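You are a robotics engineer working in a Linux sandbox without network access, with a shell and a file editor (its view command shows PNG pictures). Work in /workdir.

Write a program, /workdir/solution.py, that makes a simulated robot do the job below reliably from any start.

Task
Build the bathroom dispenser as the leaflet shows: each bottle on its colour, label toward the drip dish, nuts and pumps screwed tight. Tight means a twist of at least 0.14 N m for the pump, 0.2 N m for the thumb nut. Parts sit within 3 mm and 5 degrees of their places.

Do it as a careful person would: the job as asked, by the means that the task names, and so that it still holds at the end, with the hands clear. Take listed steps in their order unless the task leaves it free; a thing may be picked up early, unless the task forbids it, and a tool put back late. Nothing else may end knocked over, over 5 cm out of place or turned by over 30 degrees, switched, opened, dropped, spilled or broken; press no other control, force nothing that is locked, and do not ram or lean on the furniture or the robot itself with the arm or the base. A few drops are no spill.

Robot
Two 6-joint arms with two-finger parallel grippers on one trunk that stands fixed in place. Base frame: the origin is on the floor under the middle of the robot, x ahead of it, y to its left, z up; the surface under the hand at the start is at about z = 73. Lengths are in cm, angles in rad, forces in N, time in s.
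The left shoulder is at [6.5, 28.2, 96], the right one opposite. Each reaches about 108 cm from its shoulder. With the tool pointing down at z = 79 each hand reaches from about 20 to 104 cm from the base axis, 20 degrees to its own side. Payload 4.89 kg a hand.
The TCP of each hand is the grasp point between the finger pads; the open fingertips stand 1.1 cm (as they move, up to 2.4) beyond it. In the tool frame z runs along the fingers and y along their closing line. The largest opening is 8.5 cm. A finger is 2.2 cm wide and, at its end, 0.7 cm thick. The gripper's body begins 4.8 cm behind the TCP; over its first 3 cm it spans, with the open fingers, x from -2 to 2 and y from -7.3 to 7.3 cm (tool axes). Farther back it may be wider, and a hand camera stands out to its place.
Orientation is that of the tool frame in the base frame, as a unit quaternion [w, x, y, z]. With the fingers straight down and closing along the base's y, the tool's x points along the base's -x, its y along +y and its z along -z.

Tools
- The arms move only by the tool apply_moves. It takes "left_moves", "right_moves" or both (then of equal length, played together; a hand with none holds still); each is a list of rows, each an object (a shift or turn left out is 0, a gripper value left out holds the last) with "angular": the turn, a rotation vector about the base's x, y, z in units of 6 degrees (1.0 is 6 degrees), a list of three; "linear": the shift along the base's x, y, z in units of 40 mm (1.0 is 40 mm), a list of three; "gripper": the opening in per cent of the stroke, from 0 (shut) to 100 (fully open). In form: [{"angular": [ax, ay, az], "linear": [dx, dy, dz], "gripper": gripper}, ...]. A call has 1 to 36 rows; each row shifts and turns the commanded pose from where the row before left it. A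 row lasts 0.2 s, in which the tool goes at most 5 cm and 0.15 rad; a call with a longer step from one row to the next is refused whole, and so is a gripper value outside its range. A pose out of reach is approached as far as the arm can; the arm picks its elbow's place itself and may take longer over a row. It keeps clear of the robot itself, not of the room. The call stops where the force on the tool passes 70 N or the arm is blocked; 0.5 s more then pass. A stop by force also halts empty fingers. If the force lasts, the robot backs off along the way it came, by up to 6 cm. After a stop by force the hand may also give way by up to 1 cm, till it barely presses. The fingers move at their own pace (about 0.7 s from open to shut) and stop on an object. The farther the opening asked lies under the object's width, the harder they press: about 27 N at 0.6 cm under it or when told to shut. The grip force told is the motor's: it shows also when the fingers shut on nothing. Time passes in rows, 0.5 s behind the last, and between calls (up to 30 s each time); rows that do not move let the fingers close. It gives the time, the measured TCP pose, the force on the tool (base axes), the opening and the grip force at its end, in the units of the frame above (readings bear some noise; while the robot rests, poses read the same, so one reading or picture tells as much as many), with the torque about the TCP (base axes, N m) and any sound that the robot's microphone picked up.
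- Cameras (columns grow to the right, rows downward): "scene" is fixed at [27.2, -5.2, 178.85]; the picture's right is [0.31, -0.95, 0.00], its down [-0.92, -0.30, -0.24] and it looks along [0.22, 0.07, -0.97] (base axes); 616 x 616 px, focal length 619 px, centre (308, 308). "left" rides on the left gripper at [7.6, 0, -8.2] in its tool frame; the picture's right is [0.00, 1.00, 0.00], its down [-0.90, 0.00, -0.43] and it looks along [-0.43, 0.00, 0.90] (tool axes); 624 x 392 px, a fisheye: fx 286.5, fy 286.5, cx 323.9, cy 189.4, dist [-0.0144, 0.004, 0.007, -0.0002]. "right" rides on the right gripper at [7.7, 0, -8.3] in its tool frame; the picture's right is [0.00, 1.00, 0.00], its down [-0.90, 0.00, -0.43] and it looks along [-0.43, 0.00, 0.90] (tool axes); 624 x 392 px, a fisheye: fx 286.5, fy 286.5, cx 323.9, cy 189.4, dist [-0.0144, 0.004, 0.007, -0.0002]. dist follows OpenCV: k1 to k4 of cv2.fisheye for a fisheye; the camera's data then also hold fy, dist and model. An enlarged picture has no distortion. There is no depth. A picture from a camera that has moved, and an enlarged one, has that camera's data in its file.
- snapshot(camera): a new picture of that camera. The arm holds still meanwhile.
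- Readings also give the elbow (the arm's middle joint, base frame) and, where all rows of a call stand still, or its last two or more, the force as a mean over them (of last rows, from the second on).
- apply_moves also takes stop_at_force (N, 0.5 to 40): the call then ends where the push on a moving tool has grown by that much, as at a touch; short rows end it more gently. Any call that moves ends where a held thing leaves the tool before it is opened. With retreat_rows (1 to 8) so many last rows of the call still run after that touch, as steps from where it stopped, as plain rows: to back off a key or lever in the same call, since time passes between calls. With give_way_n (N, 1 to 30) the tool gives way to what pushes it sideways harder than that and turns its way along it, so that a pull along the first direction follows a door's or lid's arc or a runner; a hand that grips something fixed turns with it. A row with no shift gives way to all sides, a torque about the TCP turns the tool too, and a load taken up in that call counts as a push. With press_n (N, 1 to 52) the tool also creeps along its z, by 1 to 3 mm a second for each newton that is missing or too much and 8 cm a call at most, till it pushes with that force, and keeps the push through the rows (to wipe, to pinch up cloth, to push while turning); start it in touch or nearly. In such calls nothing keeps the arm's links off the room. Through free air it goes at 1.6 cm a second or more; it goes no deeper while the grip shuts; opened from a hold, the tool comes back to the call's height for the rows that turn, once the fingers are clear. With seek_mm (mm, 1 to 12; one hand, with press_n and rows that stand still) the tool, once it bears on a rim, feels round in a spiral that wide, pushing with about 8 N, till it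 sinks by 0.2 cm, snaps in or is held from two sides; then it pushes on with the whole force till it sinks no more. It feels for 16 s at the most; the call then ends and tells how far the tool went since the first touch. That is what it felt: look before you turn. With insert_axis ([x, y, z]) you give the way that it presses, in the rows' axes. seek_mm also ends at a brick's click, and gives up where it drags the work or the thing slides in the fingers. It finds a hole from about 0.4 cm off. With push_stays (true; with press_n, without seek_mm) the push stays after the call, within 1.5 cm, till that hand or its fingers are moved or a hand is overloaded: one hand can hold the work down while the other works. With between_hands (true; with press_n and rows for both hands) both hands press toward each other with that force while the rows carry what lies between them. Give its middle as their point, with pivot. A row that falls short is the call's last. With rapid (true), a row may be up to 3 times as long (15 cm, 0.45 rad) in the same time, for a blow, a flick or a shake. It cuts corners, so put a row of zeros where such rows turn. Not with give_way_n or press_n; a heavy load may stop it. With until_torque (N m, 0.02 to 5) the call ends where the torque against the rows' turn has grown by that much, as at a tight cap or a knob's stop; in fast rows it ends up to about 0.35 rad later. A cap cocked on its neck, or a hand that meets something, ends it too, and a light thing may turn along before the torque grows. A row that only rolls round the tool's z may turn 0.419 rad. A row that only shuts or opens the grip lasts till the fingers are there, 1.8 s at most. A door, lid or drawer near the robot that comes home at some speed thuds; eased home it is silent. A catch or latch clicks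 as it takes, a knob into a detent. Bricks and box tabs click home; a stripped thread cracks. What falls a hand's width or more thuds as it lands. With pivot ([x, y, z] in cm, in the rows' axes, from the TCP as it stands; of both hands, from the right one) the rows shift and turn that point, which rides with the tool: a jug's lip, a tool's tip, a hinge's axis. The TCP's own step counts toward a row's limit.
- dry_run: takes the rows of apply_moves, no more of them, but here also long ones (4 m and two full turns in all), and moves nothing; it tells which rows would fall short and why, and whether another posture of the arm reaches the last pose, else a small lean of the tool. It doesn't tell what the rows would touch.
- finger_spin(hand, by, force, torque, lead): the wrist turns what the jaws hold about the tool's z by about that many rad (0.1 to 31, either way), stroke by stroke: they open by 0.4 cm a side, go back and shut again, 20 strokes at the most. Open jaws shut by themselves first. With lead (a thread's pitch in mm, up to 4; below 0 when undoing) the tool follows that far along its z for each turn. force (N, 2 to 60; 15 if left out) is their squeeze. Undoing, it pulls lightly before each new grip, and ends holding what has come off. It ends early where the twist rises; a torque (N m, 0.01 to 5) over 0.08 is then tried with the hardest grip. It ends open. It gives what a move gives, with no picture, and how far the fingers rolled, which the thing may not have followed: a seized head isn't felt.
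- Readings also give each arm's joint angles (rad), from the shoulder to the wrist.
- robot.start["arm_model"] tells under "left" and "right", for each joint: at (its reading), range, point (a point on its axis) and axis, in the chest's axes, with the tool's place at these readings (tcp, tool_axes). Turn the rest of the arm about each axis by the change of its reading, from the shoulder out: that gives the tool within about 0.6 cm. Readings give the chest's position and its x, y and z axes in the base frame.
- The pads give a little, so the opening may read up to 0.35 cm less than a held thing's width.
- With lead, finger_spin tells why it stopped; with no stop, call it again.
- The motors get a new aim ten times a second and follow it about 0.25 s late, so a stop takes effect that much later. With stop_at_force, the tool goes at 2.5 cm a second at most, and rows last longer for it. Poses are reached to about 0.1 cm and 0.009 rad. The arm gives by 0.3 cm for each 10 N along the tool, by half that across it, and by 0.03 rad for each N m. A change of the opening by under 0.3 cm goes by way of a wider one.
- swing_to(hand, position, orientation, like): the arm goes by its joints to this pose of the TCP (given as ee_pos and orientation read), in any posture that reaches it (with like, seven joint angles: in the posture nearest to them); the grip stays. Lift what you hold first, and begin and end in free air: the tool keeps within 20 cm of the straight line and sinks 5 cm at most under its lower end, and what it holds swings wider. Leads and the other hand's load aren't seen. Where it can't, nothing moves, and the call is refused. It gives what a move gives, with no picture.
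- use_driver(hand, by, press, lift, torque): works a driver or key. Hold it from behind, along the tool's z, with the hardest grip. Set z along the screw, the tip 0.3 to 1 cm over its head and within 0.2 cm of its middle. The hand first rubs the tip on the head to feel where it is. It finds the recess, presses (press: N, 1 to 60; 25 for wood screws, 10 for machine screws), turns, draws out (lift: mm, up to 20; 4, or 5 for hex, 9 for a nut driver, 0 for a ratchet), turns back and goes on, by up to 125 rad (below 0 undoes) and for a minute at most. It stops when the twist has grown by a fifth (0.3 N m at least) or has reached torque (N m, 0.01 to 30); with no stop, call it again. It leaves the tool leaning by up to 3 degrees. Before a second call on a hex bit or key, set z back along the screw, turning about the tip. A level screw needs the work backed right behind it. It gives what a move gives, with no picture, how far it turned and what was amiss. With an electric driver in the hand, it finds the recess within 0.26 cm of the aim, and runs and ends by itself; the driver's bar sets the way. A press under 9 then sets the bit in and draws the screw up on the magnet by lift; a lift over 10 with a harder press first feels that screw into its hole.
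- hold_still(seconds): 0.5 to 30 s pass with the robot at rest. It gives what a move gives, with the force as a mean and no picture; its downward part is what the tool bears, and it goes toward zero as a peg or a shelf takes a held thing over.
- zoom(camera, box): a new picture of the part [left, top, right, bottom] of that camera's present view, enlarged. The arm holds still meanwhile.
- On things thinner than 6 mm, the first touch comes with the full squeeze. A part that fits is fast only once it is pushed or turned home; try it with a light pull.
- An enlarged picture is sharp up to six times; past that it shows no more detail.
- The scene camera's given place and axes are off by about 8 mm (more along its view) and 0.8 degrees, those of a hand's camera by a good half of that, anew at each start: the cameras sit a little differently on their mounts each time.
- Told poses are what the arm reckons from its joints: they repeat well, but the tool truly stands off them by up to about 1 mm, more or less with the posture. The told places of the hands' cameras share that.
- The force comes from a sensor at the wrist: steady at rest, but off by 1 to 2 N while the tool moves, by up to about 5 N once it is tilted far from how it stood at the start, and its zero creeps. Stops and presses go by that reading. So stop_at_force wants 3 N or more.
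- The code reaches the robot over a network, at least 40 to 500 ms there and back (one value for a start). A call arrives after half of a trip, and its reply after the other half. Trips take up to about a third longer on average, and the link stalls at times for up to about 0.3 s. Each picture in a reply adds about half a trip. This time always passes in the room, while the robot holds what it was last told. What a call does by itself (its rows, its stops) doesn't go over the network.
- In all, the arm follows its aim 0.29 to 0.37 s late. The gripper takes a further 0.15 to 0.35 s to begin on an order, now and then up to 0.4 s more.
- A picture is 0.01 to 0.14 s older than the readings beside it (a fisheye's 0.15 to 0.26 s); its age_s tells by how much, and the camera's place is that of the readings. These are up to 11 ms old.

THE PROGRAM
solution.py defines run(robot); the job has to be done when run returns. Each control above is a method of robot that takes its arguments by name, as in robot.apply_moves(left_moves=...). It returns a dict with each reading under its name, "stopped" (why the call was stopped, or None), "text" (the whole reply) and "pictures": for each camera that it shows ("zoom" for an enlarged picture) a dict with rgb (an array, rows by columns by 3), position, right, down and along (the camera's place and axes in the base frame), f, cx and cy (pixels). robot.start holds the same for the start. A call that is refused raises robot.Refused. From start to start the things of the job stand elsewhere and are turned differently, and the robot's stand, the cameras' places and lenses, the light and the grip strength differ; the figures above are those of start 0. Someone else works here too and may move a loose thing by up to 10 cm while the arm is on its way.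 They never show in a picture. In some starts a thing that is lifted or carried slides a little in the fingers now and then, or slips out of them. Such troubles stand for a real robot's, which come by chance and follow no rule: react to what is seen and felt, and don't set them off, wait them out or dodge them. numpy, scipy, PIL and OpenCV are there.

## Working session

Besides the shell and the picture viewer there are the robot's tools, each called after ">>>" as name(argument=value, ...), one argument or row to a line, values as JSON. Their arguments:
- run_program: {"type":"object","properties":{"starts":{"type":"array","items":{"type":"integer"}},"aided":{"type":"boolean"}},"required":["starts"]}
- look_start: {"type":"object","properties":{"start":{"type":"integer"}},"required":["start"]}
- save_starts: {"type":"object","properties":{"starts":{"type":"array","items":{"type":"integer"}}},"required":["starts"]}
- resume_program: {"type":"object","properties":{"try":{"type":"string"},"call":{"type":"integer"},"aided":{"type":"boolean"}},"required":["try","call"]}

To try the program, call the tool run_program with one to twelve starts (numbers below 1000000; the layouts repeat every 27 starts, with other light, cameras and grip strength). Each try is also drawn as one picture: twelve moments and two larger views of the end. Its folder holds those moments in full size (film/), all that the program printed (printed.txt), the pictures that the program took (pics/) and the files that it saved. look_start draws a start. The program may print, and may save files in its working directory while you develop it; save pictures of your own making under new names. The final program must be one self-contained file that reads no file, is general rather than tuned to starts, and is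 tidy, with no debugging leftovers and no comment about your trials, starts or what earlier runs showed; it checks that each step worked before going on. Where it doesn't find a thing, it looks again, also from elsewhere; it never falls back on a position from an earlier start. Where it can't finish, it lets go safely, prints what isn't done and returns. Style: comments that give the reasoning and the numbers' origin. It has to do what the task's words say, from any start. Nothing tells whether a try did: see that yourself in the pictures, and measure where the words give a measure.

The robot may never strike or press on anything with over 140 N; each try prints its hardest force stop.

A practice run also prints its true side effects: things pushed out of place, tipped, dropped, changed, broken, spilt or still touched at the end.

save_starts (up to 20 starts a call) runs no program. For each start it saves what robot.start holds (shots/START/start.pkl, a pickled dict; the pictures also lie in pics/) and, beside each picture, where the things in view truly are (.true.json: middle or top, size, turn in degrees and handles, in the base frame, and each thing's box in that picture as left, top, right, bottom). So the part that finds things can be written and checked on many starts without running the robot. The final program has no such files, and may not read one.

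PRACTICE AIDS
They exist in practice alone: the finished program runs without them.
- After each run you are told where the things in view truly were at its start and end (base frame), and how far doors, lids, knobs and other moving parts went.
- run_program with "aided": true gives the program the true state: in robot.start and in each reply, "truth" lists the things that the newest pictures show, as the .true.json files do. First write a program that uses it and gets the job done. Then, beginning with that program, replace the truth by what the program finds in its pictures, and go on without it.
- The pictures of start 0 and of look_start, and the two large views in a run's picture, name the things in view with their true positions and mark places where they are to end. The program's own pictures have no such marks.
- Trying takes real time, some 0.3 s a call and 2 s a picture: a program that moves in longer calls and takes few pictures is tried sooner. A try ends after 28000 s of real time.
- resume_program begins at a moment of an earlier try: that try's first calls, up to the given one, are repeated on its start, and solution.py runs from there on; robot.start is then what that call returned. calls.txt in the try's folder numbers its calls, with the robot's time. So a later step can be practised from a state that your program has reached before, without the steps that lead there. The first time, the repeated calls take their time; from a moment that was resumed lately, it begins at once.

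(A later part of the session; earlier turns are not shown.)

```bash
cd /workdir && cat src/e_find.py
```

```text
# ----------------------------------------------------------------------------
# Finding things
# ----------------------------------------------------------------------------
class Overhead:
    """Several views laid over each other on level planes: what truly lies at a plane's
    height falls together there, and all else smears out."""

    CELL = 0.2

    def __init__(self, views, low, high):
        self.views, self.low = views, np.array(low[:2], float)
        self.size = np.ceil((np.array(high[:2]) - self.low) / self.CELL).astype(int)
        self.fields = [self.level_edges(view) for view in views]
        self.layers = {}

    @staticmethod
    def level_edges(view):
        """Each edge as twice the heading that it would have if it were level."""
        angle, strength = view.gradient
        v, u = np.indices(angle.shape, np.float32)
        c, s = np.cos(angle), np.sin(angle)
        normal = np.dstack([c, s, -(c * (u - view.centre[0]) + s * (v - view.centre[1])) / view.f])
        nx, ny = np.moveaxis(normal @ view.T[:2, :3].T, 2, 0)
        field = np.dstack([ny * ny - nx * nx, -2 * nx * ny]) * (strength / (nx * nx + ny * ny + 1e-9))[..., None]
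        return cv2.GaussianBlur(field.astype(np.float32), (0, 0), 1.5)

    def merge(self, images, z):
        """The mean of one image for each view on the plane at height z."""
        total, count = 0, 0.5  # the half counts against what one view alone claims
        for view, image in zip(self.views, images):
            K = np.array([[view.f, 0, view.centre[0]], [0, view.f, view.centre[1]], [0, 0, 1]])
            H = K @ view.T[:3, :3].T @ np.c_[self.CELL * EX, self.CELL * EY, np.r_[self.low, z] - view.eye]
            warped = cv2.warpPerspective(np.dstack([image, view.free]), H, tuple(self.size),
                                         flags=cv2.INTER_LINEAR | cv2.WARP_INVERSE_MAP)
            total, count = total + warped[..., :-1], count + warped[..., -1:]
        return total / count

    def layer(self, z):
        if z not in self.layers:
            self.layers[z] = self.merge(self.fields, z)
        return self.layers[z]

    def peaks(self, score, apart, count):
        """The highest local maxima of a map, as (row, column)."""
        width = 2 * int(apart / self.CELL) + 1
        found = np.argwhere((score >= cv2.dilate(score, np.ones((width, width)))) & (score > 0.01))
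        return found[np.argsort(-score[tuple(found.T)])[:count]]

    def place(self, peak):
        return self.low + self.CELL * peak[::-1]

    def candidates(self, shape, rest, yaws, others, count):
        """The likeliest poses of a shape that rests like `rest`, turned to a yaw within a range."""
        P, tangent = carry(rest, shape.edges[:, :3]), shape.edges[:, 3:6] @ rest[:3, :3].T
        P = P + shape.edges[:, 6:] * unit(np.cross(tangent, EZ))
        keep = np.hypot(tangent[:, 0], tangent[:, 1]) > 0.4
        for solid in shape.at(rest):
            keep &= ~solid.hides(rest[:3, 3] + 1000 * EZ, P, 0.05) | (solid.distance(P + 0.3 * EZ) > 0.1)
        chosen = np.random.default_rng(0).permutation(np.flatnonzero(keep))[:90]
        P, twice = P[chosen], 2 * np.arctan2(tangent[chosen, 1], tangent[chosen, 0])
        radius = np.linalg.norm(P[:, :2], axis=1).max()
        pad = int(radius / self.CELL) + 2
        heights = np.round(P[:, 2] / 0.4) * 0.4
        layers = {z: cv2.split(cv2.copyMakeBorder(self.layer(z), *[pad] * 4, cv2.BORDER_CONSTANT))
                  for z in set(heights)}
        (w, h), best, best_yaw = self.size, np.zeros(self.size[::-1], np.float32), 0
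        # In one step of yaw the farthest edge moves by 0.4 cm.
        for yaw in np.linspace(*yaws, int(np.radians(yaws[1] - yaws[0]) * radius / 0.4) + 1):
            cells = np.rint(P[:, :2] @ turn(EZ, yaw)[:2, :2].T / self.CELL).astype(int) + pad
            score = np.zeros((h, w), np.float32)
            for (i, j), z, a in zip(cells, heights, twice + 2 * np.radians(yaw)):
                for channel, weight in zip(layers[z], (np.cos(a), np.sin(a))):
                    cv2.scaleAdd(channel[j:j + h, i:i + w], weight / len(P), score, score)
            best_yaw, best = np.where(score > best, yaw, best_yaw), np.maximum(score, best)
        poses = [upright(*self.place(peak), 0, best_yaw[tuple(peak)]) @ rest
                 for peak in self.peaks(best, 1.0, count + 25)]
        return [T for T in poses if not overlaps(shape, T, others)][:count]

    def bare_places(self, table, things):
        """Places, 2 cm apart, where the table shows and has no edge, gap or strange thing on it."""
        places = np.c_[self.low + grid(*[np.arange(0, n * self.CELL, 2.0) for n in self.size])]
        places = np.c_[places, np.full(len(places), table)]
        plain, count = np.zeros(len(places)), np.zeros(len(places))
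        for view in self.views:
            seen = view.sees(places + 0.2 * EZ, things, border=8)
            if seen.any():
                tone = view.read(view.tone, view.project(places[seen])[0]) - view.arm.grey
                plain[seen] += (np.ptp(tone, axis=1) < 0.25) & (tone[:, 1] > -0.55)
                count += seen
        # Where a known part stands there is table too, once the part is gone.
        covered = clearance(places[:, None], things) < 1.5
        return places[covered | (plain > 0.7 * count)]


def overlaps(shape, T, solids):
    """Whether a good share of the shape would lie in or right on other things."""
    points = carry(T, shape.skin(1.0))
    return (clearance(points[:, None], solids, far=0.5) < 0.05).mean() > 0.45


def best_views(shape, T, views, others=(), count=6):
    """The views that show most of the shape, and largest."""
    points = carry(T, shape.edges[::max(1, len(shape.edges) // 24), :3])
    near = [s for s in others if s.distance(T[:3, 3]) < 25]
    worth = np.array([view.sees(points, near).mean() ** 2 * view.f / np.linalg.norm(view.eye - T[:3, 3])
                      for view in views])
    return [views[i] for i in np.argsort(-worth)[:count] if worth[i] > 0.15 * worth.max()]


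def colour_at(points, views, solids=()):
    """The median colour of surface points, against the table's: log of red and of blue over
    green, and log brightness."""
    tones = []
    for view in views:
        seen = view.sees(points)
        for solid in solids:
            if seen.any():
                seen[seen] = ~solid.hides(view.eye, points[seen], -0.05)
        if seen.any():
            tones.append(view.read(view.tone, view.project(points[seen])[0]) - view.arm.grey)
    if not tones:
        return np.full(3, np.nan)
    r, g, b = np.vstack(tones).T
    return np.median([r - g, b - g, (r + g + b) / 3], axis=1)


def colour_of(shape, T, views, others=()):
    return colour_at(carry(T, shape.skin(0.6)), views, [*shape.at(T), *others])


def label_evidence(T, views, others):
    """For the four sides of a bottle, from -x on round z: how much print each shows (nan if unseen)."""
    patch = np.array([(-2.32, y, z) for z in np.arange(2.2, 8.9, 0.1) for y in np.arange(-1.7, 1.71, 0.1)])
    evidence = np.full(4, np.nan)
    for side in range(4):
        face = T @ upright(0, 0, 0, 90 * side)
        points, marks = carry(face, patch), []
        for view in views:
            sight = view.eye - points.mean(0)
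            sharpness = -unit(sight) @ face[:3, 0] * view.f / np.linalg.norm(sight)
            # The print needs some 3 px per cm across the slant.
            if sharpness > 3 and view.sees(points[::23], others).mean() > 0.95:
                tone = view.read(view.tone, view.project(points)[0]).reshape(-1, 35, 3).mean(2)
                fine = cv2.GaussianBlur(tone, (0, 0), 1.0) - cv2.GaussianBlur(tone, (0, 0), 4.0)
                marks.append((sharpness, np.abs(fine).mean()))
        if marks:
            evidence[side] = np.median([mark for _, mark in sorted(marks)[-3:]])
    return evidence


class PumpSearch:
    """Pumps come to rest in any attitude, so they are sought in space: first a black lump,
    then the direction in which a tube leaves it, then the spout."""

    TUBE = np.outer(np.linspace(-8.3, -1.0, 8), EZ)
    BODY = np.array([(0, 0, 0.5), (0, 0, 1.3), (0, 0, 3.5), (0, 0, 4.1)])

    def __init__(self, overhead, table):
        self.overhead, self.table, self.maps = overhead, table, {}
        self.random = np.random.default_rng(0)
        lumps = []
        for view in overhead.views:
            px = view.f / max(view.eye[2] - table, 15)  # pixels per cm, roughly
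            tone = view.tone - view.arm.grey
            # The black plastic is under 0.45 of the table's brightness in every channel.
            dark = np.clip((-0.55 - tone.max(2)) / 0.25, 0, 1).astype(np.float32) * view.free
            angle, strength = view.gradient
            lines = np.dstack([-np.cos(2 * angle), -np.sin(2 * angle)]) * strength[..., None]
            # A tube is a narrow streak, paler than the ground on both its sides.
            width = 2 * int(0.5 * px) + 1
            streak = cv2.morphologyEx(tone.min(2), cv2.MORPH_TOPHAT,
                                      cv2.getStructuringElement(cv2.MORPH_ELLIPSE, (width, width)))
            streak = cv2.dilate(np.clip(streak / 0.1 - 0.3, 0, 1) * (1 - dark), np.ones((5, 5)))
            self.maps[view] = np.dstack([
                cv2.GaussianBlur(dark, (0, 0), 0.25 * px),
                cv2.GaussianBlur(lines * streak[..., None], (0, 0), 0.25 * px),
                view.free]).astype(np.float32)
            small, large = (cv2.GaussianBlur(dark, (0, 0), r * px) for r in (0.8, 2.5))
            lumps.append(np.maximum(small - large, 0) * view.free)
        heights = table + np.arange(1.0, 16, 1.0)
        stack = np.array([overhead.merge(lumps, z)[..., 0] for z in heights])
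        self.seeds = [np.r_[overhead.place(peak), heights[stack[:, peak[0], peak[1]].argmax()]]
                      for peak in overhead.peaks(stack.max(0), 1.5, 30)]

    def rate(self, poses, views):
        points = carry_all(poses, np.vstack([self.TUBE, self.BODY]))
        n = len(self.TUBE)
        total, count = 0, 0.3
        for view in views:
            uv = view.project(points)[0]
            values = view.read(self.maps[view], uv, cv2.BORDER_CONSTANT)
            d = uv[:, n - 1] - uv[:, 0]
            twice = 2 * np.arctan2(d[:, 1], d[:, 0])[:, None]
            tube = values[:, :n, 1] * np.cos(twice) + values[:, :n, 2] * np.sin(twice)
            total = total + np.c_[np.minimum(2.5 * tube, 1), values[:, n:, 0]]
            count = count + values[..., 3]
        mean = total / count
        sunk = np.maximum(self.table - points[:, 0, 2], 0)
        return mean[:, :n].mean(1) * mean[:, n:].mean(1) ** 2 - sunk

    def poses(self, middles, axes, along):
        """Poses whose axis passes through each middle, which lies `along` above the collar's rim."""
        z = unit(axes)
        x = unit(np.cross(z, (0.53, 0.71, 0.46)))
        poses = np.tile(np.eye(4), (len(z), 1, 1))
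        poses[:, :3] = np.stack([x, np.cross(z, x), z, middles - along * z], 2)
        return poses

    def guess(self, seed, views):
        """The best pose near a lump, by a random search that closes in, and its rating."""
        n = 3000
        poses = self.poses(seed + self.random.normal(0, 0.3, (n, 3)), self.random.normal(size=(n, 3)),
                           self.random.uniform(0.5, 3.8, (n, 1)))
        for scatter in (0.5, 0.35, 0.2, 0.1):
            best = poses[np.argsort(-self.rate(poses, views))[:12]].repeat(40, 0)
            n = len(best)
            poses = self.poses(best[:, :3, 3] + self.random.normal(0, scatter, (n, 3)),
                               best[:, :3, 2] + self.random.normal(0, scatter / 6, (n, 3)), 0)
        rating = self.rate(poses, views)
        return poses[rating.argmax()], rating.max()

    def guesses(self, others):
        """Poses and ratings for all the lumps, the best first."""
        found = []
        for seed in self.seeds:
            views = [view for view in self.overhead.views if view.sees(seed[None] + 0.8 * EZ, others)[0]]
            views.sort(key=lambda view: np.linalg.norm(view.eye - seed))
            if len(views) > 1 and clearance(seed[None, None], others)[0] > 0.3:
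                found.append(self.guess(seed, views[:7]))
        return sorted(found, key=lambda guess: -guess[1])


def turn_spout(T, views, others):
    """The pump turned about its axis to where the pictures show the spout."""
    def borne_out(spin):
        scans = scan_all(SPOUT, T @ upright(0, 0, 0, spin), views, 0.3, others)
        return sum((scan.match(np.zeros(scan.count), 0.12)[1] - 0.3).sum() for scan in scans)

    return T @ upright(0, 0, 0, max(range(0, 360, 8), key=borne_out))


def fit_pump(T, views, others):
    for search in ((5, 5, 0, 0.2, 0.2, 0.8), (1.5, 1.5, 0, 0.2, 0.2, 0.2)):
        T, _ = fit(PUMP_BODY, T, views, (4, 4, 0, 0.4, 0.4, 0.5), search, others, T[:3, :3])
    T = turn_spout(T, views, others)
    return fit(PUMP, T, views, (2, 2, 8, 0.2, 0.2, 0.2), None, others, T[:3, :3])


def calibrate(base, views, arms):
    """Find both cameras' mounts and both arms' offsets from views of the base; return its pose.

    The base is fitted in each view alone, which tells where some marks on it lie in that
    picture. One base pose and the arms' errors then have to explain all the pictures.
    """
    marks = np.vstack([grid((-6, 6), (-13.5, 0, 13.5), (PLATE,)), grid((ROW_X,), POST_Y, (9,))])
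    # The base's shift and yaw; then for each arm the errors that the robot's description gives.
    prior = np.r_[5, 5, 2, 0.1, np.tile([0.02] * 3 + [1.0] * 3 + [0.07] * 3, 2)]

    def apply(x):
        for arm, errors in zip(arms, x[4:].reshape(2, 9)):
            arm.mount, arm.offset = nudged(np.eye(4), errors[:6]), errors[6:].copy()
        return nudged(base, np.r_[0, 0, x[3], x[:3]])

    def misfit(x):
        points = carry(apply(x), marks)
        return np.concatenate([(view.project(points)[0] - uv).ravel() for view, uv in seen] + [x / prior])

    x = np.zeros(len(prior))
    for search in ((0, 0, 0, 1.6, 1.6, 1.6), (0, 0, 0, 0.4, 0.4, 0), None):
        T = apply(x)
        fits = [(view, *fit(BASE, T, [view], np.ones(6), search)) for view in views]
        seen = [(view, view.project(carry(F, marks))[0]) for view, F, share in fits if share > 0.4]
        x = least_squares(misfit, x, loss="soft_l1", x_scale=prior).x
    if any(sum(view.arm is arm for view, _ in seen) < 3 for arm in arms):
        raise Trouble("the cameras did not see enough of the base")
    return apply(x)
```

```bash
cd /workdir && cat src/f_scene.py
```

```text
# ----------------------------------------------------------------------------
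# What is on the table
# ----------------------------------------------------------------------------
Grasp = collections.namedtuple("Grasp", "T width cost")  # T: the tool in the part's frame


def grasps(width, places, spins, leans, insets, cost=0.0):
    """Grasps that close on a place in the part, which lies `inset` behind the fingertips.

    The fingers point down the part's z, leaned about their closing line and spun about z.
    Earlier places and insets are the better ones.
    """
    return [Grasp(pose(place, turn(EZ, spin) @ turn(EY, lean) @ DOWN) @ pose((0, 0, inset - fingertip(width))),
                  width, cost + 0.25 * i + 0.25 * j + abs(lean) / 60)
            for i, place in enumerate(places) for j, inset in enumerate(insets)
            for spin in spins for lean in leans]


class Kind:
    """A sort of thing: its model, how many there are, and how to know and to hold it.

    `rests` has the poses over the table in which it may be found, the usual one first, each
    with the range of yaws that look different. `colours` bounds the values of colour_at.
    """

    def __init__(self, name, shape, count, rests, colours, holds=()):
        self.name, self.shape, self.count, self.rests, self.grasps = name, shape, count, rests, holds
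        self.colours = np.array(colours, float).T

    def looks_like(self, colour):
        return bool(((self.colours[0] <= colour) & (colour <= self.colours[1])).all())


def lying(shape, height, spin=0.0, tilt=90.0):
    R = turn(EY, tilt) @ turn(EZ, spin)
    return pose(height * EZ - (R @ shape.middle) * (1, 1, 0), R)


PALE = ((-0.15, 0.15), (-0.3, 0.2), (-0.6, 0.6))
BRASS = ((-0.05, 0.5), (-1.0, -0.1), (-1.0, 0.6))
WOOD = ((0.03, 0.7), (-0.8, 0.1), (-1.3, 0.3))
BLACK = ((-0.2, 0.2), (-0.3, 0.35), (-2.5, -0.4))
ANY_COLOUR = ((-2, 2), (-2, 2), (-1.2, 1))
KINDS = {kind.name: kind for kind in (
    Kind("leaflet", LEAFLET, 1, [(pose(), (-30, 30))], PALE),
    Kind("rack", RACK, 1, [(pose(), (0, 180))], WOOD),
    Kind("bar", BAR, 1, [(upright(0, 0, STAND_HEIGHT), (-90, 90)), (pose(), (-90, 90))], BRASS,
         grasps(4.2, [(0, y, 0.4) for y in (0, 1.5, -1.5, 3, -3)], (-90, 90), (0, -10, 10), (0.7, 0.25))),
    Kind("bottle", BOTTLE, 3, [(pose(), (0, 90)), (lying(BOTTLE, 2.3), (0, 360))], ANY_COLOUR,
         grasps(4.6, [(0, 0, 9.2), (0, 0, 8.0)], range(0, 360, 90), range(-60, 61, 15), (1.5,))
         + grasps(2.4, [(0, 0, 11.6)], range(0, 360, 15), (0, -15, 15), (0.9,), cost=2.0)),
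    Kind("sleeve", SLEEVE, 2, [(upright(0, 0, BOARD_HEIGHT), (0, 0)), (lying(SLEEVE, 0.875), (0, 180))], WOOD,
         grasps(1.75, [(0, 0, 9.0)], range(0, 360, 15), (0, -20, 20, -45, 45, -60, 60), (1.5, 0.4, -0.1))),
    Kind("dish", DISH, 1, [(pose(), (0, 180))], PALE,
         grasps(3.6, [(0, y, 1.4) for y in (0, 1.5, -1.5, 3, -3, 4.5, -4.5, 6, -6)], (-90, 90),
                (0, -12, 12, -25, 25), (0.5, 0.2, -0.1))),
    Kind("pump", PUMP, 3, [(lying(PUMP, 1.7, spin, 97), (0, 360)) for spin in (90, -90, 135, -135, 180)], BLACK,
         grasps(3.25, [(0, 0, 0.95), (0, 0, 1.2)], range(0, 360, 6), (0, *range(-155, 156, 10)), (0.85, 0.6))),
    Kind("nut", NUT, 2, [(pose(), (0, 0)), (lying(NUT, 1.32), (0, 360))], BRASS,
         grasps(2.62, [(0, 0, 0.75)], range(0, 360, 15), (0, -10, 10, -20, 20, -32, 32, -45, 45),
                (0.5, 0.25, 0.0, -0.25))))}

SEEN = 0.42  # true fits have 0.5 to 0.9 of their outline borne out, false ones under 0.35
BLANKET = 18.0  # what has not been looked at is taken to be this tall


class Part:
    def __init__(self, kind, T):
        self.kind, self.shape, self.T = kind, kind.shape, T
        self.in_hand = self.width = None  # its pose in the tool frame, and the grip's width
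        self.placed = False
        self.pocket = None  # for a bottle: the pocket of its colour
        self.known = False  # whether a bottle's label or a pump's attitude has been made sure of

    @property
    def solids(self):
        return self.shape.at(self.T)

    @property
    def middle(self):
        return carry(self.T, self.shape.middle)


class Scene:
    """The robot's picture of the table, and the ways to bring it up to date."""

    # The area that is searched, round the base: as far as the table and the arms allow.
    LOW, HIGH = np.array([-26, -54, 0]), np.array([34, 50, 0])

    def __init__(self, robot):
        self.robot, self.readings = robot, robot.start
        self.table = 73.0  # as the robot's description says; calibration refines it
        self.base = self.pocket_colours = self.bare = None
        self.parts, self.fixtures, self.hints, self.views = [], [], [], []
        self.unseen = [box((25, 150), (-200, 200), (0, self.table + BLANKET))]
        self.arms = left, right = Arm(self, "left"), Arm(self, "right")
        left.other, right.other = right, left

    def things(self, *without):
        solids = [] if self.base is None else BASE.at(self.base)
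        return solids + self.fixtures + [solid for part in self.parts for solid in part.solids
                                         if part not in without and part.in_hand is None]

    def ground(self):
        return [box((20, 150), (-200, 200), (0, self.table)), *self.unseen]

    def loose(self, kind=None):
        return [part for part in self.parts
                if part.kind.grasps and not part.placed and kind in (None, part.kind)]

    # -- getting started --
    def find_base(self):
        for arm in self.arms:
            arm.straight(raised(arm.tool, max(self.table + 38 - arm.tool[2, 3], 0.1)), 4.0, opening=FULL_OPENING)
        for x, y in ((62, 10), (72, 0), (52, 25), (75, 25)):
            for arm in self.arms:
                target = np.array([x, arm.side * y, self.table])
                arm.other.park()
                try:
                    arm.travel(arm.viewpoint(target, 50, -15 * arm.side, 72))
                except Trouble:
                    continue
                view = arm.shoot()
                guesses = Overhead([view], target - 30, target + 30).candidates(
                    BASE, upright(0, 0, self.table), (-45, 45), [], 3)
                # The camera may sit over 1 cm off along its view, hence the search in height.
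                T, share = max((fit(BASE, T, [view], (0, 0, 2, 1, 1, 1), (0, 0, 1.5, 0.4, 0.4, 1.5))
                                for T in guesses), key=lambda found: found[1], default=(None, 0))
                if share > 0.52:  # a fit that is one pocket off gets up to 0.5
                    self.base = shifted(T, (self.table - T[2, 3]) * EZ)
                    return
        raise Trouble("the base is nowhere to be seen")

    def tour(self, arm, stops):
        """A wide picture from each stop: (place relative to the base, distance, azimuth, elevation)."""
        views = []
        for place, distance, azimuth, elevation in stops:
            # Out of reach from straight above, a place is seen at a slant.
            for slant in (0, 10, 20, 30):
                T = arm.viewpoint(self.base[:3, 3] + place, distance + 0.2 * slant, azimuth, elevation - slant)
                if arm.route(arm.tool, T, FULL_OPENING):
                    arm.travel(T, FULL_OPENING)
                    views.append(arm.shoot())
                    break
        return views

    def sweep(self, arm, turned=0):
        """Views that cover the arm's half of the table, each spot from several sides."""
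        return self.tour(arm, [((x, arm.side * y, 0), 42, -arm.side * turned, 84)
                               for x, y in ((-5, 15), (17, 15), (17, 37), (-5, 37))])

    def survey(self):
        self.find_base()
        close, wide = [], []
        # Yaw parts the camera's sideways error from the base's place, and slant its error along the view.
        for arm in sorted(self.arms, key=lambda arm: abs(arm.tool[1, 3])):
            arm.other.park()
            close += self.tour(arm, [((0, 0, 4), distance, -arm.side * azimuth, elevation)
                                     for distance, azimuth, elevation in
                                     ((36, 90, 65), (42, 40, 50), (38, 0, 85), (36, -60, 70), (40, -100, 80))])
            wide += self.sweep(arm)
            tones = np.vstack([view.tone[::8, ::8].reshape(-1, 3) for view in close + wide if view.arm is arm])
            arm.grey = np.median(tones[tones[:, 1] > np.median(tones[:, 1])], axis=0)  # the paler half is table
        self.base = calibrate(self.base, close, self.arms)
        self.table = self.base[2, 3]
        self.pocket_colours = [colour_at(carry(self.base, grid(ROW_X + span(1.5, 0.5), y + span(1.5, 0.5), [PLATE])),
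                                         close, BASE.at(self.base)) for y in POCKET_Y]
        low, high = self.base[:3, 3] + self.LOW, self.base[:3, 3] + self.HIGH
        overhead = self.update(close + wide, low, high)
        self.unseen = [box((25, 150), y, (0, self.table + BLANKET)) for y in ((-200, low[1] - 4), (high[1] + 6, 200))]
        # The holders stay when the parts are taken off them.
        sleeves = [part.T[:3, 3] for part in self.loose(KINDS["sleeve"]) if tilt_of(part.T) < 10]
        if len(sleeves) == 2:
            board = upright(*np.mean(sleeves, axis=0), heading(sleeves[1] - sleeves[0]))
            self.fixtures += [solid.at(board) for solid in BOARD]
        for part in self.loose(KINDS["bar"]):
            if part.T[2, 3] > self.table + STAND_HEIGHT / 2:
                self.fixtures += [solid.at(part.T) for solid in STAND]
        self.bare = overhead.bare_places(self.table, self.things())

    # -- keeping up to date --
    def refit(self, part, views, reach=0.5):
        """Check a resting part against new views; True if it is still there, None if they can't tell."""
        others = self.things(part)
        views = best_views(part.shape, part.T, views, others)
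        shown = sum(len(outline(part.shape, part.T, view, others)[0]) for view in views)
        if shown < 0.2 * len(part.shape.edges):
            return None
        tip = 1.5 if part.kind.name == "pump" else 0
        T, share = fit(part.shape, part.T, views, (tip, tip, 3, 0.3, 0.3, 0.05),
                       (0, 0, 0, reach, reach, 0), others)
        if share < SEEN or not part.kind.looks_like(colour_of(part.shape, T, views, others)):
            return False
        part.T = T
        return True

    def check(self, views):
        """Forget the loose parts that are no longer where they were; tell whether there were any."""
        gone = [part for part in self.loose() if part.in_hand is None and self.refit(part, views) is False]
        for part in gone:
            self.forget(part)
        return bool(gone)

    def forget(self, part):
        self.parts.remove(part)
        self.hints.insert(0, (part.kind, part.middle))

    def missing(self, kind):
        return kind.count - sum(part.kind is kind for part in self.parts)

    def admit(self, kind, T, share, views):
        """Take a fitted candidate as a part if it has the colour and is in nothing else's place."""
        others = self.things()
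        if share < SEEN or (self.missing(kind) <= 0):
            return
        colour = colour_of(kind.shape, T, views, others)
        if not kind.looks_like(colour) or overlaps(kind.shape, T, others):
            return
        part = Part(kind, T)
        if kind.name == "bottle":
            part.pocket = int(np.argmin([np.linalg.norm((colour - c)[:2]) for c in self.pocket_colours]))
            if any(other.pocket == part.pocket for other in self.parts):
                return
        self.parts.append(part)

    def update(self, views, low, high):
        """Look for all that is missing in an area, the large things first: they hide the small."""
        self.views = views
        overhead = Overhead(views, low, high)
        for usual in (True, False):
            for kind in KINDS.values():
                if self.missing(kind) and kind.name != "pump":
                    self.seek(kind, kind.rests[:1] if usual else kind.rests[1:], overhead)
                elif self.missing(kind) and usual:
                    self.seek_pumps(overhead)
        return overhead

    def seek(self, kind, rests, overhead):
        others, found = self.things(), []
        for rest, yaws in rests:
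            for T in overhead.candidates(kind.shape, raised(rest, self.table), yaws, others, kind.count + 3):
                views = best_views(kind.shape, T, overhead.views, others)
                found.append((*fit(kind.shape, T, views, (0, 0, 3, 0.3, 0.3, 0.05), (0, 0, 1.5, 0.25, 0.25, 0),
                                   others), views))
        for T, share, views in sorted(found, key=lambda f: -f[1]):
            self.admit(kind, T, share, views)

    def seek_pumps(self, overhead):
        kind = KINDS["pump"]
        guesses = PumpSearch(overhead, self.table).guesses(self.things())[:10]
        # A pump that stands on the rack shows no tube, but its round head.
        on_rack = overhead.candidates(PUMP_BODY, upright(0, 0, self.table + RACK_HEIGHT), (0, 0), self.things(), 5)
        for T, rating in sorted(guesses + [(T, 0.2) for T in on_rack], key=lambda guess: -guess[1]):
            others = self.things()
            if not self.missing(kind) or rating < 0.03 or clearance(carry(T, [[0.9 * EZ]]), others)[0] < 0.6:
                continue
            views = best_views(PUMP, T, overhead.views, others)
            T, share = fit_pump(T, views, others)
            # A true pump rests on something and has a black collar.
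            black = colour_at(carry(T, PUMP.solids[0].skin(0.5)), views, PUMP.at(T) + others)
            if clearance(carry(T, PUMP.skin(0.6))[None], others + self.ground()[:1])[0] < 0.8 and kind.looks_like(black):
                if share > 0.5 and len(views) > 1:
                    self.admit(kind, T, share, views)
                elif share > 0.3:
                    self.hints.append((kind, T[:3, 3]))

    def look_round(self, points, radius, count=3, distance=30.0, without=()):
        """Views of some points from directions well apart, by the arm that is nearer."""
        target, views = points.mean(0), []
        things = self.things(*without)
        arms = sorted(self.arms, key=lambda arm: (arm.load is not None, -arm.side * (target[1] - self.base[1, 3])))
        for arm in arms:
            arm.other.park()
            while len(views) < count:
                facing = heading(-arm.tool[:3, 0])
                options = [arm.viewpoint(target, distance + extra, azimuth, elevation, face)
                           for azimuth in range(0, 360, 45) for elevation in (78, 60, 45)
                           for face in (facing, 0, -60 * arm.side) for extra in (0, 8)]
                scored = []
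                for T in itertools.compress(options, arm.posture(options)[0]):
                    eye = (T @ arm.camera)[:3, 3]
                    hidden = np.any([solid.hides(eye, points, 0.1) for solid in things], axis=0).mean()
                    apart = min([angle_between(eye - target, view.eye - target) for view in views] + [40])
                    scored.append((3 * hidden - apart / 40 + np.dot(gap(arm.tool, T), (0.006, 0.004)), T))
                scored.sort(key=lambda option: option[0])
                T = next((T for _, T in scored[:40] if arm.route(arm.tool, T, FULL_OPENING)), None)
                if T is None:
                    break
                arm.travel(T, FULL_OPENING if arm.load is None else None)
                views.append(arm.shoot(target, radius))
            if len(views) >= count:
                break
        return views

    def search_near(self, place):
        # Someone may have moved a thing by 10 cm, and a dropped one rolls.
        views = self.look_round(np.array([[*place[:2], max(place[2], self.table + 3)]]), 22, 4, 36)
        self.check(views)
        self.update(views, place - 20, place + 20)

    def search_everywhere(self, turned):
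        views = []
        for arm in self.arms:
            arm.other.park()
            views += self.sweep(arm, turned) + self.tour(arm, [((2, 0, 0), 40, 0, 75)])
        self.check(views)
        self.update(views, self.base[:3, 3] + self.LOW, self.base[:3, 3] + self.HIGH)

    def find(self, kind, pocket=None):
        """The loose parts of a kind. Whatever has gone missing is sought first, as it may be in
        the way: where it was last or was half seen, then everywhere, from new sides."""
        def wanted():
            return [part for part in self.loose(kind) if part.pocket == pocket]

        for turned in (40, -40, None):
            for _ in range(4):
                self.hints = [hint for hint in self.hints if self.missing(hint[0])]
                if self.hints:
                    self.search_near(self.hints.pop(0)[1])
            self.hints = []
            if wanted():
                return wanted()
            if turned is not None:
                self.search_everywhere(turned)
        raise Failure(f"no {kind.name} is to be found")

    def inspect(self, part):
        """Make sure of what the grasp depends on: a pump's attitude, a bottle's label."""
        if part.kind.name == "pump" and not part.known:
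            others = self.things(part)
            views = self.look_round(carry(part.T, np.outer((0.9, 3.8, -3), EZ)), 10, without=[part])
            T, share = fit_pump(part.T, views, others)
            if share < SEEN:
                self.forget(part)
                raise Trouble("the pump is not where it was")
            part.T = T
        if part.kind.name == "bottle" and not part.known:
            self.read_label(part, self.views)
        part.known = True

    def read_label(self, part, views):
        """Turn the bottle's frame so that its label is on -x."""
        others = self.things(part)
        for side in (None, 0, 1, 2, 3):
            if side is not None:
                if not np.isnan(evidence[side]) and np.nanmax(evidence) < 0.018:
                    continue
                face = carry(part.T @ upright(0, 0, 0, 90 * side), grid([-2.5], (-1.5, 1.5), (3, 8)))
                views = views + self.look_round(face, 8, 1)
                if self.refit(part, views[-1:]) is False:
                    self.forget(part)
                    raise Trouble("the bottle is not where it was")
            # Print gives 0.025 and more, a blank side under 0.01.
            evidence = label_evidence(part.T, views, others)
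            printed, blank = evidence > 0.018, evidence < 0.012
            if printed.sum() == 1 or blank.sum() == 3:
                break
        if np.isnan(evidence).all():
            raise Trouble("the label is not to be seen")
        side = np.argmin(blank) if blank.sum() == 3 else np.nanargmax(evidence)
        part.T = part.T @ upright(0, 0, 0, 90 * side)
```

```bash
cd /workdir && cat src/g_plan.py src/h_steps.py src/z_run.py
```

```text
# ----------------------------------------------------------------------------
# Choosing a grasp that works both where a part is and where it is to go
# ----------------------------------------------------------------------------
Plan = collections.namedtuple("Plan", "cost arm grasp opening goal")
Goal = collections.namedtuple("Goal", "T cost")

HOVER = 7.0  # the hand comes in and leaves along its fingers, over this distance
RELEASE = 0.9  # the fingers open by this much to let go
LEAST = 0.08  # clearance below which a pose is rejected; calibrated poses are good to about this


def lift_off(shape, T, solids):
    """How far a part must rise from T to have 1.5 cm of room, or None."""
    rises = np.arange(2.0, 20.0, 1.0)
    room = clearance(carry(T, shape.skin(0.8))[None] + rises[:, None, None] * EZ, solids)
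    tight = np.flatnonzero(room < 1.5)
    first = tight[-1] + 1 if len(tight) else 0
    return rises[first] if first < len(rises) else None


class Planner:
    """Searches the grasps of one part, the cheapest first. `ignore` are parts that count as gone."""

    def __init__(self, scene, part, T=None, ignore=()):
        self.scene, self.part = scene, part
        self.T = part.T if T is None else T
        self.ground, self.things = scene.ground(), scene.things(part, *ignore)
        self.picks, self.places = {}, {}

    def effort(self, arm, poses):
        """A slanted or rolled hand is slower and has less reach left; infinite if out of reach."""
        ok, roll, _ = arm.posture(poses)
        ok &= arm.posture(poses + 5 * (pose(EZ) - np.eye(4)))[0]
        slant = np.degrees(np.arccos(np.clip(-poses[:, 2, 2], -1, 1)))
        across = np.maximum(-arm.side * (poses[:, 1, 3] - self.scene.base[1, 3]), 0)
        cost = (slant / 60) ** 2 + (roll / 160) ** 2 * 0.6 + across / 25 + 4 * np.abs(poses[:, 2, 1])
        return np.where(ok & (slant < 76), cost, np.inf)

    def passage(self, arm, T, grasp, opening, rise):
        """The least room beside other things, for a hand that passes to or from the part at T
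        with open fingers and lifts or lowers it with shut ones; None if there is none."""
        tool = T @ grasp.T
        own = self.part.shape.at(T)
        parked = arm.other.solids(arm.other.parking_place())
        shut = [raised(tool, z) for z in (0, 1.5, rise / 2, rise)]
        free = [backed(tool, d) for d in (0, 1.0, 2.2, 4.0, HOVER)]
        if arm.room(tool, grasp.width + 0.4, own + self.ground)[0] < LEAST:
            return None
        room = 9
        for poses, width, mine in ((shut, grasp.width, []), (free, opening, own)):
            room = min(room, arm.room(poses, width, self.things + parked).min())
            if room < LEAST or arm.room(poses, width, self.ground + mine).min() < LEAST:
                return None
        return room

    def pick(self, arm, index):
        """The opening and the penalty for taking the part with a grasp, or None."""
        if (arm, index) not in self.picks:
            grasp, found = self.part.kind.grasps[index], None
            for play, penalty in ((1.8, 0.0), (0.9, 0.6)):
                room = self.passage(arm, self.T, grasp, grasp.width + play, self.rise)
                if room is not None:
                    option = (penalty + 3 * max(0.7 - room, 0), grasp.width + play)
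                    found = min(found or option, option)
                    if room > 0.7:
                        break
            self.picks[arm, index] = found
        return self.picks[arm, index]

    def place(self, arm, grasp, T):
        key = (arm, grasp.width, *np.round(T @ grasp.T, 2).ravel(), *np.round(T[:3, 0] * (self.part.shape is PUMP), 1))
        if key not in self.places:
            rise = self.rise_at(*np.round(T[:3].ravel(), 2))
            room = rise and self.passage(arm, T, grasp, grasp.width + RELEASE, rise)
            self.places[key] = room and 2 * max(0.4 - room, 0)
        return self.places[key]

    @functools.cache
    def rise_at(self, *numbers):
        return lift_off(self.part.shape, np.vstack([np.reshape(numbers, (3, 4)), [0, 0, 0, 1]]), self.things + self.ground)

    @property
    def rise(self):
        return self.rise_at(*np.round(self.T[:3].ravel(), 2))

    def best(self, goals, accept=None, patience=400):
        """The cheapest plan that takes the part to one of the goals, or None."""
        if self.rise is None:
            return None
        all_grasps = self.part.kind.grasps
        G, own = np.array([g.T for g in all_grasps]), np.array([g.cost for g in all_grasps])
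        options = []
        for arm in self.scene.arms:
            start = own + self.effort(arm, self.T @ G)
            usable = np.flatnonzero(start < 5 + own.min())
            for k, goal in enumerate(goals):
                cost = start[usable] + goal.cost + self.effort(arm, goal.T @ G[usable])
                options += [(c, arm.side, i, k) for c, i in zip(cost, usable) if c < 99]
        best = None
        for cost, side, i, k in sorted(options):
            if (best and cost >= best.cost) or len(self.picks) + len(self.places) > patience * (1 if best else 4):
                break
            arm = self.scene.arms[side < 0]
            pick = self.pick(arm, i)
            if pick is None or (best and cost + pick[0] >= best.cost):
                continue
            place = self.place(arm, all_grasps[i], goals[k].T)
            if place is not None and (not best or cost + pick[0] + place < best.cost):
                if accept is None or accept(k):
                    best = Plan(cost + pick[0] + place, arm, all_grasps[i], pick[1], goals[k].T)
        return best

    def carry_on(self, arm, grasp, goals):
        """The best goal for a part that is already in the hand, or None."""
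        costs = self.effort(arm, np.array([goal.T @ grasp.T for goal in goals])) + [goal.cost for goal in goals]
        for k in np.argsort(costs)[:60]:
            if costs[k] < 99 and self.place(arm, grasp, goals[k].T) is not None:
                return goals[k].T
        return None


def resting_places(scene, part, avoid=None, count=10):
    """Goals on bare table with room all round, in front and near the part if possible."""
    things = scene.things(part)
    rests = [rest for rest, _ in part.kind.rests]
    if part.kind.name in ("bottle", "nut"):
        rests = rests[:1]
    elif part.kind.name in ("bar", "sleeve"):
        rests = rests[1:]
    bare = scipy.spatial.cKDTree(scene.bare[:, :2])
    around = grid((-2.5, 2.5), (-2.5, 2.5))
    options = []
    for yaw in range(0, 360, 30):
        R = upright(0, 0, 0, yaw)
        outline_ = carry(R @ rests[0], part.shape.skin(2.5))[None] + scene.bare[:, None]
        room = clearance(outline_, things, far=7.0)
        on_table = (bare.query(outline_[:, ::3, None, :2] + around)[0] < 1.5).all((1, 2))
        cost = ((7.0 - room) / 3 + np.linalg.norm(scene.bare - part.middle, axis=1) / 40
                + np.maximum(scene.bare[:, 0] - 62, 0) / 15)
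        if avoid is not None:
            cost += np.maximum(18 - np.linalg.norm(scene.bare - avoid, axis=1), 0)
        chosen = []
        for i in np.argsort(cost):
            if on_table[i] and room[i] > 2.0 and all(np.linalg.norm(scene.bare[i] - p) > 7 for p in chosen):
                chosen.append(scene.bare[i])
                options += [Goal(shifted(R @ rest, scene.bare[i]), cost[i] + 0.3 * (k > 1) * k)
                            for k, rest in enumerate(rests)]
                if len(chosen) == 4:
                    break
    return options


def blockers(scene, part):
    """The loose parts near a part, the nearest first, and those that lie over it."""
    points = carry(part.T, part.shape.skin(0.8))
    near = [(clearance(points[None], other.solids, far=12.0)[0], other) for other in scene.loose() if other is not part]
    near = [other for distance, other in sorted(near, key=lambda pair: pair[0]) if distance < 12.0]
    above = points[None] + np.arange(0.5, 12, 0.5)[:, None, None] * EZ
    return near, [other for other in near if clearance(above, other.solids).min() < -0.1]


# ----------------------------------------------------------------------------
# Handling one part
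# ----------------------------------------------------------------------------
TOUCH = 7.0  # N; the wrist sensor is off by up to 5 N in a slanted hand
CREEP, CRAWL = 0.45, 0.18  # cm per row: just under the guarded speed limit, and where a touch is due


def holds(arm, width):
    # The pads give by up to 0.35 cm.
    return -0.45 < arm.opening - width < 0.3 and arm.read("grip_force") > 5


def drop_from_mind(scene, arm):
    """The load has left the hand: it is sought below where that happened."""
    part, arm.load = arm.load, None
    part.T, part.in_hand = arm.tool @ part.in_hand, None
    scene.forget(part)


def check_hold(scene, arm):
    if not holds(arm, arm.load.width):
        name = arm.load.kind.name
        drop_from_mind(scene, arm)
        raise Trouble(f"the {name} has left the fingers")


def pick(scene, part, plan):
    arm, grasp = plan.arm, plan.grasp
    arm.other.park()
    planned = part.T
    arm.travel(backed(part.T @ grasp.T, HOVER), plan.opening)
    # Things may have been moved while the arm was on its way.
    view = arm.shoot(part.middle, part.shape.radius + 3)
    if scene.check([view]) or gap(part.T, planned)[0] > 0.4:
        raise Trouble("things have moved")
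    tool = part.T @ grasp.T
    stopped = arm.straight(backed(tool, 3.5), 1.5) or arm.straight(tool, CREEP, stop_at_force=TOUCH)
    if not stopped or gap(arm.tool, tool)[0] < 0.25:
        arm.grip(0)
    if not holds(arm, grasp.width):
        arm.grip(plan.opening)
        arm.straight(backed(arm.tool, HOVER), 1.5)
        scene.forget(part)
        raise Trouble(f"the fingers missed the {part.kind.name}")
    # The fingers centre the part between them.
    part.in_hand, part.width, arm.load = inverse(arm.tool) @ part.T, grasp.width, part
    part.in_hand[1, 3] = inverse(grasp.T)[1, 3]
    rise = lift_off(part.shape, part.T, scene.things(part) + scene.ground()) or 12.0
    stopped = arm.straight(raised(arm.tool, 1.5), CREEP, stop_at_force=25)
    stopped = stopped or arm.straight(raised(arm.tool, rise - 1.5), 1.5)
    check_hold(scene, arm)
    if stopped:
        release(scene, arm)
        scene.forget(part)
        raise Trouble(f"the {part.kind.name} is caught on something")


def measure_hold(scene, arm):
    """Find how the part sits in the fingers, with the hand's own camera and the other hand's."""
    part, tool = arm.load, arm.tool
    T = tool @ part.in_hand
    middle = carry(T, part.shape.middle)
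    views = [arm.shoot(middle, part.shape.radius + 1), arm.other.watch(middle, part.shape.radius + 1)]
    # Between flat pads a part can only slide, and swing about the closing line.
    shape = Shape([solid.at(part.in_hand) for solid in part.shape.solids], [moved_edges(part.shape, part.in_hand)])
    others = scene.things()
    for search in ((0, 3, 0, 0.3, 0, 0.4), (0, 15, 0, 1.2, 0, 1.5)):
        moved, share = fit(shape, tool, views, (0.5, 3, 1.0, 0.3, 0.06, 0.3), search, others, tool[:3, :3])
        if share > 0.5:
            break
    if share < 0.35:
        raise Trouble(f"the {part.kind.name} does not show in the fingers")
    part.in_hand = inverse(tool) @ moved @ part.in_hand


def moved_edges(shape, T):
    return np.c_[carry(T, shape.edges[:, :3]), shape.edges[:, 3:6] @ T[:3, :3].T, shape.edges[:, 6]]


def lower(arm, seat, touches):
    """Lower the tool onto `seat`, slowly at the heights over it where a touch may come.
    Return how far above the seat it ended."""
    start = arm.tool
    height, poses = start[2, 3] - seat[2, 3], []
    while height > -0.3:
        height -= CRAWL if any(-0.35 < height - z < 0.6 for z in (0, *touches)) else CREEP
        poses.append(raised(seat, height))
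    arm.play(poses, stop_at_force=TOUCH)
    # The arm gives by 0.03 cm per N, so that much of the height is not the part's.
    return arm.tool[2, 3] - seat[2, 3]


def release(scene, arm):
    part = arm.load
    part.T, part.in_hand, arm.load = arm.tool @ part.in_hand, None, None
    arm.grip(part.width + RELEASE)
    arm.straight(backed(arm.tool, HOVER), 1.5, rest=2)


def bring(scene, arm, goals, goal=None):
    """Carry the load to above one of the goals and line it up; return the goal and the tool's pose there."""
    part = arm.load
    arm.other.park()
    for measured in (False, True):
        planner = Planner(scene, part)
        grasp = Grasp(inverse(part.in_hand), part.width, 0)
        if goal is None or planner.place(arm, grasp, goal) is None:
            goal = planner.carry_on(arm, grasp, goals)
        if goal is None:
            raise Trouble(f"the {part.kind.name} sits too badly in the fingers")
        above = raised(goal @ grasp.T, lift_off(part.shape, goal, planner.things + planner.ground))
        arm.travel(above)
        check_hold(scene, arm)
        if not measured:
            measure_hold(scene, arm)
    return goal, goal @ grasp.T


def set_down(scene, arm, goals=None, goal=None):
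    """Put the load on the table and see how it has come to rest."""
    part = arm.load
    _, seat = bring(scene, arm, goals or resting_places(scene, part), goal)
    lower(arm, seat, ())
    release(scene, arm)
    if part.kind.name == "pump":  # it rolls till its spout touches
        part.known = False
        scene.inspect(part)
    elif not scene.refit(part, [arm.shoot(part.middle, part.shape.radius + 3)]):
        scene.forget(part)


def move_aside(scene, part, avoid=None, accept=None):
    """Take a part to a free place on the table; False if no grasp does that."""
    scene.inspect(part)
    goals = resting_places(scene, part, avoid)
    plan = Planner(scene, part).best(goals, accept and functools.cache(lambda k: accept(goals[k].T)))
    if plan:
        pick(scene, part, plan)
        set_down(scene, plan.arm, goals, plan.goal)
    return bool(plan)


def fetch(scene, kind, pocket, goals):
    """Get a part into a hand with a grasp that suits one of the goals; return the plan.
    On the way it may have to be laid down and taken anew, or another part moved aside."""
    for _ in range(4):
        parts = scene.find(kind, pocket)
        near, over = zip(*[blockers(scene, part) for part in parts])
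        plans = []
        for part, covers in zip(parts, over):
            if kind.name == "bottle":
                scene.inspect(part)
            plans.append(None if covers else Planner(scene, part).best(goals))
        if any(plans):
            plan, part = min(((plan, part) for plan, part in zip(plans, parts) if plan), key=lambda pair: pair[0].cost)
            if not part.known and kind.name == "pump":
                scene.inspect(part)
                plan = Planner(scene, part).best(goals)
            if plan:
                pick(scene, part, plan)
                return plan
            continue
        for part, others, covers in zip(parts, near, over):
            if any(move_aside(scene, other, part.middle) for other in covers):
                break
            if move_aside(scene, part, accept=lambda T: Planner(scene, part, T).best(goals, patience=30)):
                break
            if any(move_aside(scene, other, part.middle) for other in others):
                break
        else:
            raise Failure(f"there is no way to take hold of the {kind.name}")
    raise Trouble(f"the {kind.name} is still not in a hand")


def insert(scene, arm, goals, goal, touches, slack):
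    """Lower the load into its place; it has to get to within `slack` of the seat."""
    part = arm.load
    for miss in ((0, 0), (0, 0), (0.12, 0), (-0.12, 0), (0, 0.12), (0, -0.12)):
        goal, seat = bring(scene, arm, goals, goal)
        above = arm.tool
        left = lower(arm, shifted(seat, (*miss, 0)), touches)
        check_hold(scene, arm)
        if left < slack:
            return
        print(f"The {part.kind.name} stopped {left:.1f} cm short; lifting it to try again.")
        arm.straight(above, 1.0)
    raise Trouble(f"the {part.kind.name} does not go in")


def sits(scene, arm, part, seats):
    """Look whether a part that was just let go sits at one of the seats; note its pose."""
    views = [arm.shoot(part.middle, part.shape.radius + 1), arm.other.watch(part.middle, part.shape.radius + 1)]
    seat = min(seats, key=lambda T: gap(T, part.T)[1])
    others = scene.things(part)
    part.T, share = fit(part.shape, seat, views, (1.5, 1.5, 2, 0.2, 0.2, 0.2), (0, 0, 0, 0.2, 0.2, 0.8), others)
    distance, angle = gap(part.T, seat)
    print(f"The {part.kind.name} sits {10 * distance:.1f} mm and {angle:.1f} degrees off its place.")
    # The task allows 3 mm and 5 degrees; the measure itself is good to about 0.5 mm.
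    return share > 0.35 and distance < 0.26 and angle < 4.0


def install(scene, name, seats, touches, pocket=None, short=0.0, finish=None):
    """Fetch a part and put it on one of its seats (Goals); try until the pictures confirm it.

    `touches` are the heights over the seat at which it enters something; it is let go
    `short` above the seat. `finish` does what has to follow, such as screwing.
    """
    kind = KINDS[name]
    goals = [Goal(raised(seat.T, short), seat.cost) for seat in seats]
    for _ in range(7):
        try:
            for arm in scene.arms:
                if arm.load is not None:
                    check_hold(scene, arm)
                    set_down(scene, arm)
            plan = fetch(scene, kind, pocket, goals)
            arm, part = plan.arm, plan.arm.load
            insert(scene, arm, goals, plan.goal, touches, 0.3)
            if finish:
                finish(scene, arm, part)
            else:
                release(scene, arm)
                if not sits(scene, arm, part, [seat.T for seat in seats]):
                    raise Trouble(f"the {name} does not sit right")
            part.placed = True
            return part
        except Trouble as trouble:
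            print(f"! Trying again, since {trouble}.")
    raise Failure(f"the {name} could not be put in place")


def seats_at(scene, x, y, z, yaws=(0,)):
    return [Goal(scene.base @ upright(x, y, z, yaw), 0.0) for yaw in yaws]


# ----------------------------------------------------------------------------
# The job, in the leaflet's order
# ----------------------------------------------------------------------------
ROUND = range(0, 360, 15)
BAR_Z = PLATE + SLEEVE_HEIGHT


def put_dish(scene):
    install(scene, "dish", seats_at(scene, DISH_X, 0, PLATE, (0, 180)), [0.7])


def put_bottles(scene):
    for pocket in (2, 1, 0):
        install(scene, "bottle", seats_at(scene, ROW_X, POCKET_Y[pocket], PLATE), [1.3], pocket)


def put_sleeves(scene):
    for y in POST_Y:
        install(scene, "sleeve", seats_at(scene, ROW_X, y, PLATE, ROUND), [POST_TOP - PLATE])


def put_bar(scene):
    install(scene, "bar", seats_at(scene, ROW_X, 0, BAR_Z, (0, 180)),
            [POST_TOP - BAR_Z - 0.5, PLATE + NECK_TOP - BAR_Z - 0.5], short=0.5)


def run(robot):
    scene = Scene(robot)
    steps = [("finding the parts", Scene.survey), ("the drip dish", put_dish), ("the bottles", put_bottles),
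             ("the sleeves", put_sleeves), ("the lock bar", put_bar)]
    try:
        while steps:
            steps[0][1](scene)
            steps.pop(0)
    except (Failure, Trouble) as failure:
        print(f"Not done, since {failure}: {', '.join(name for name, _ in steps)}.")
```

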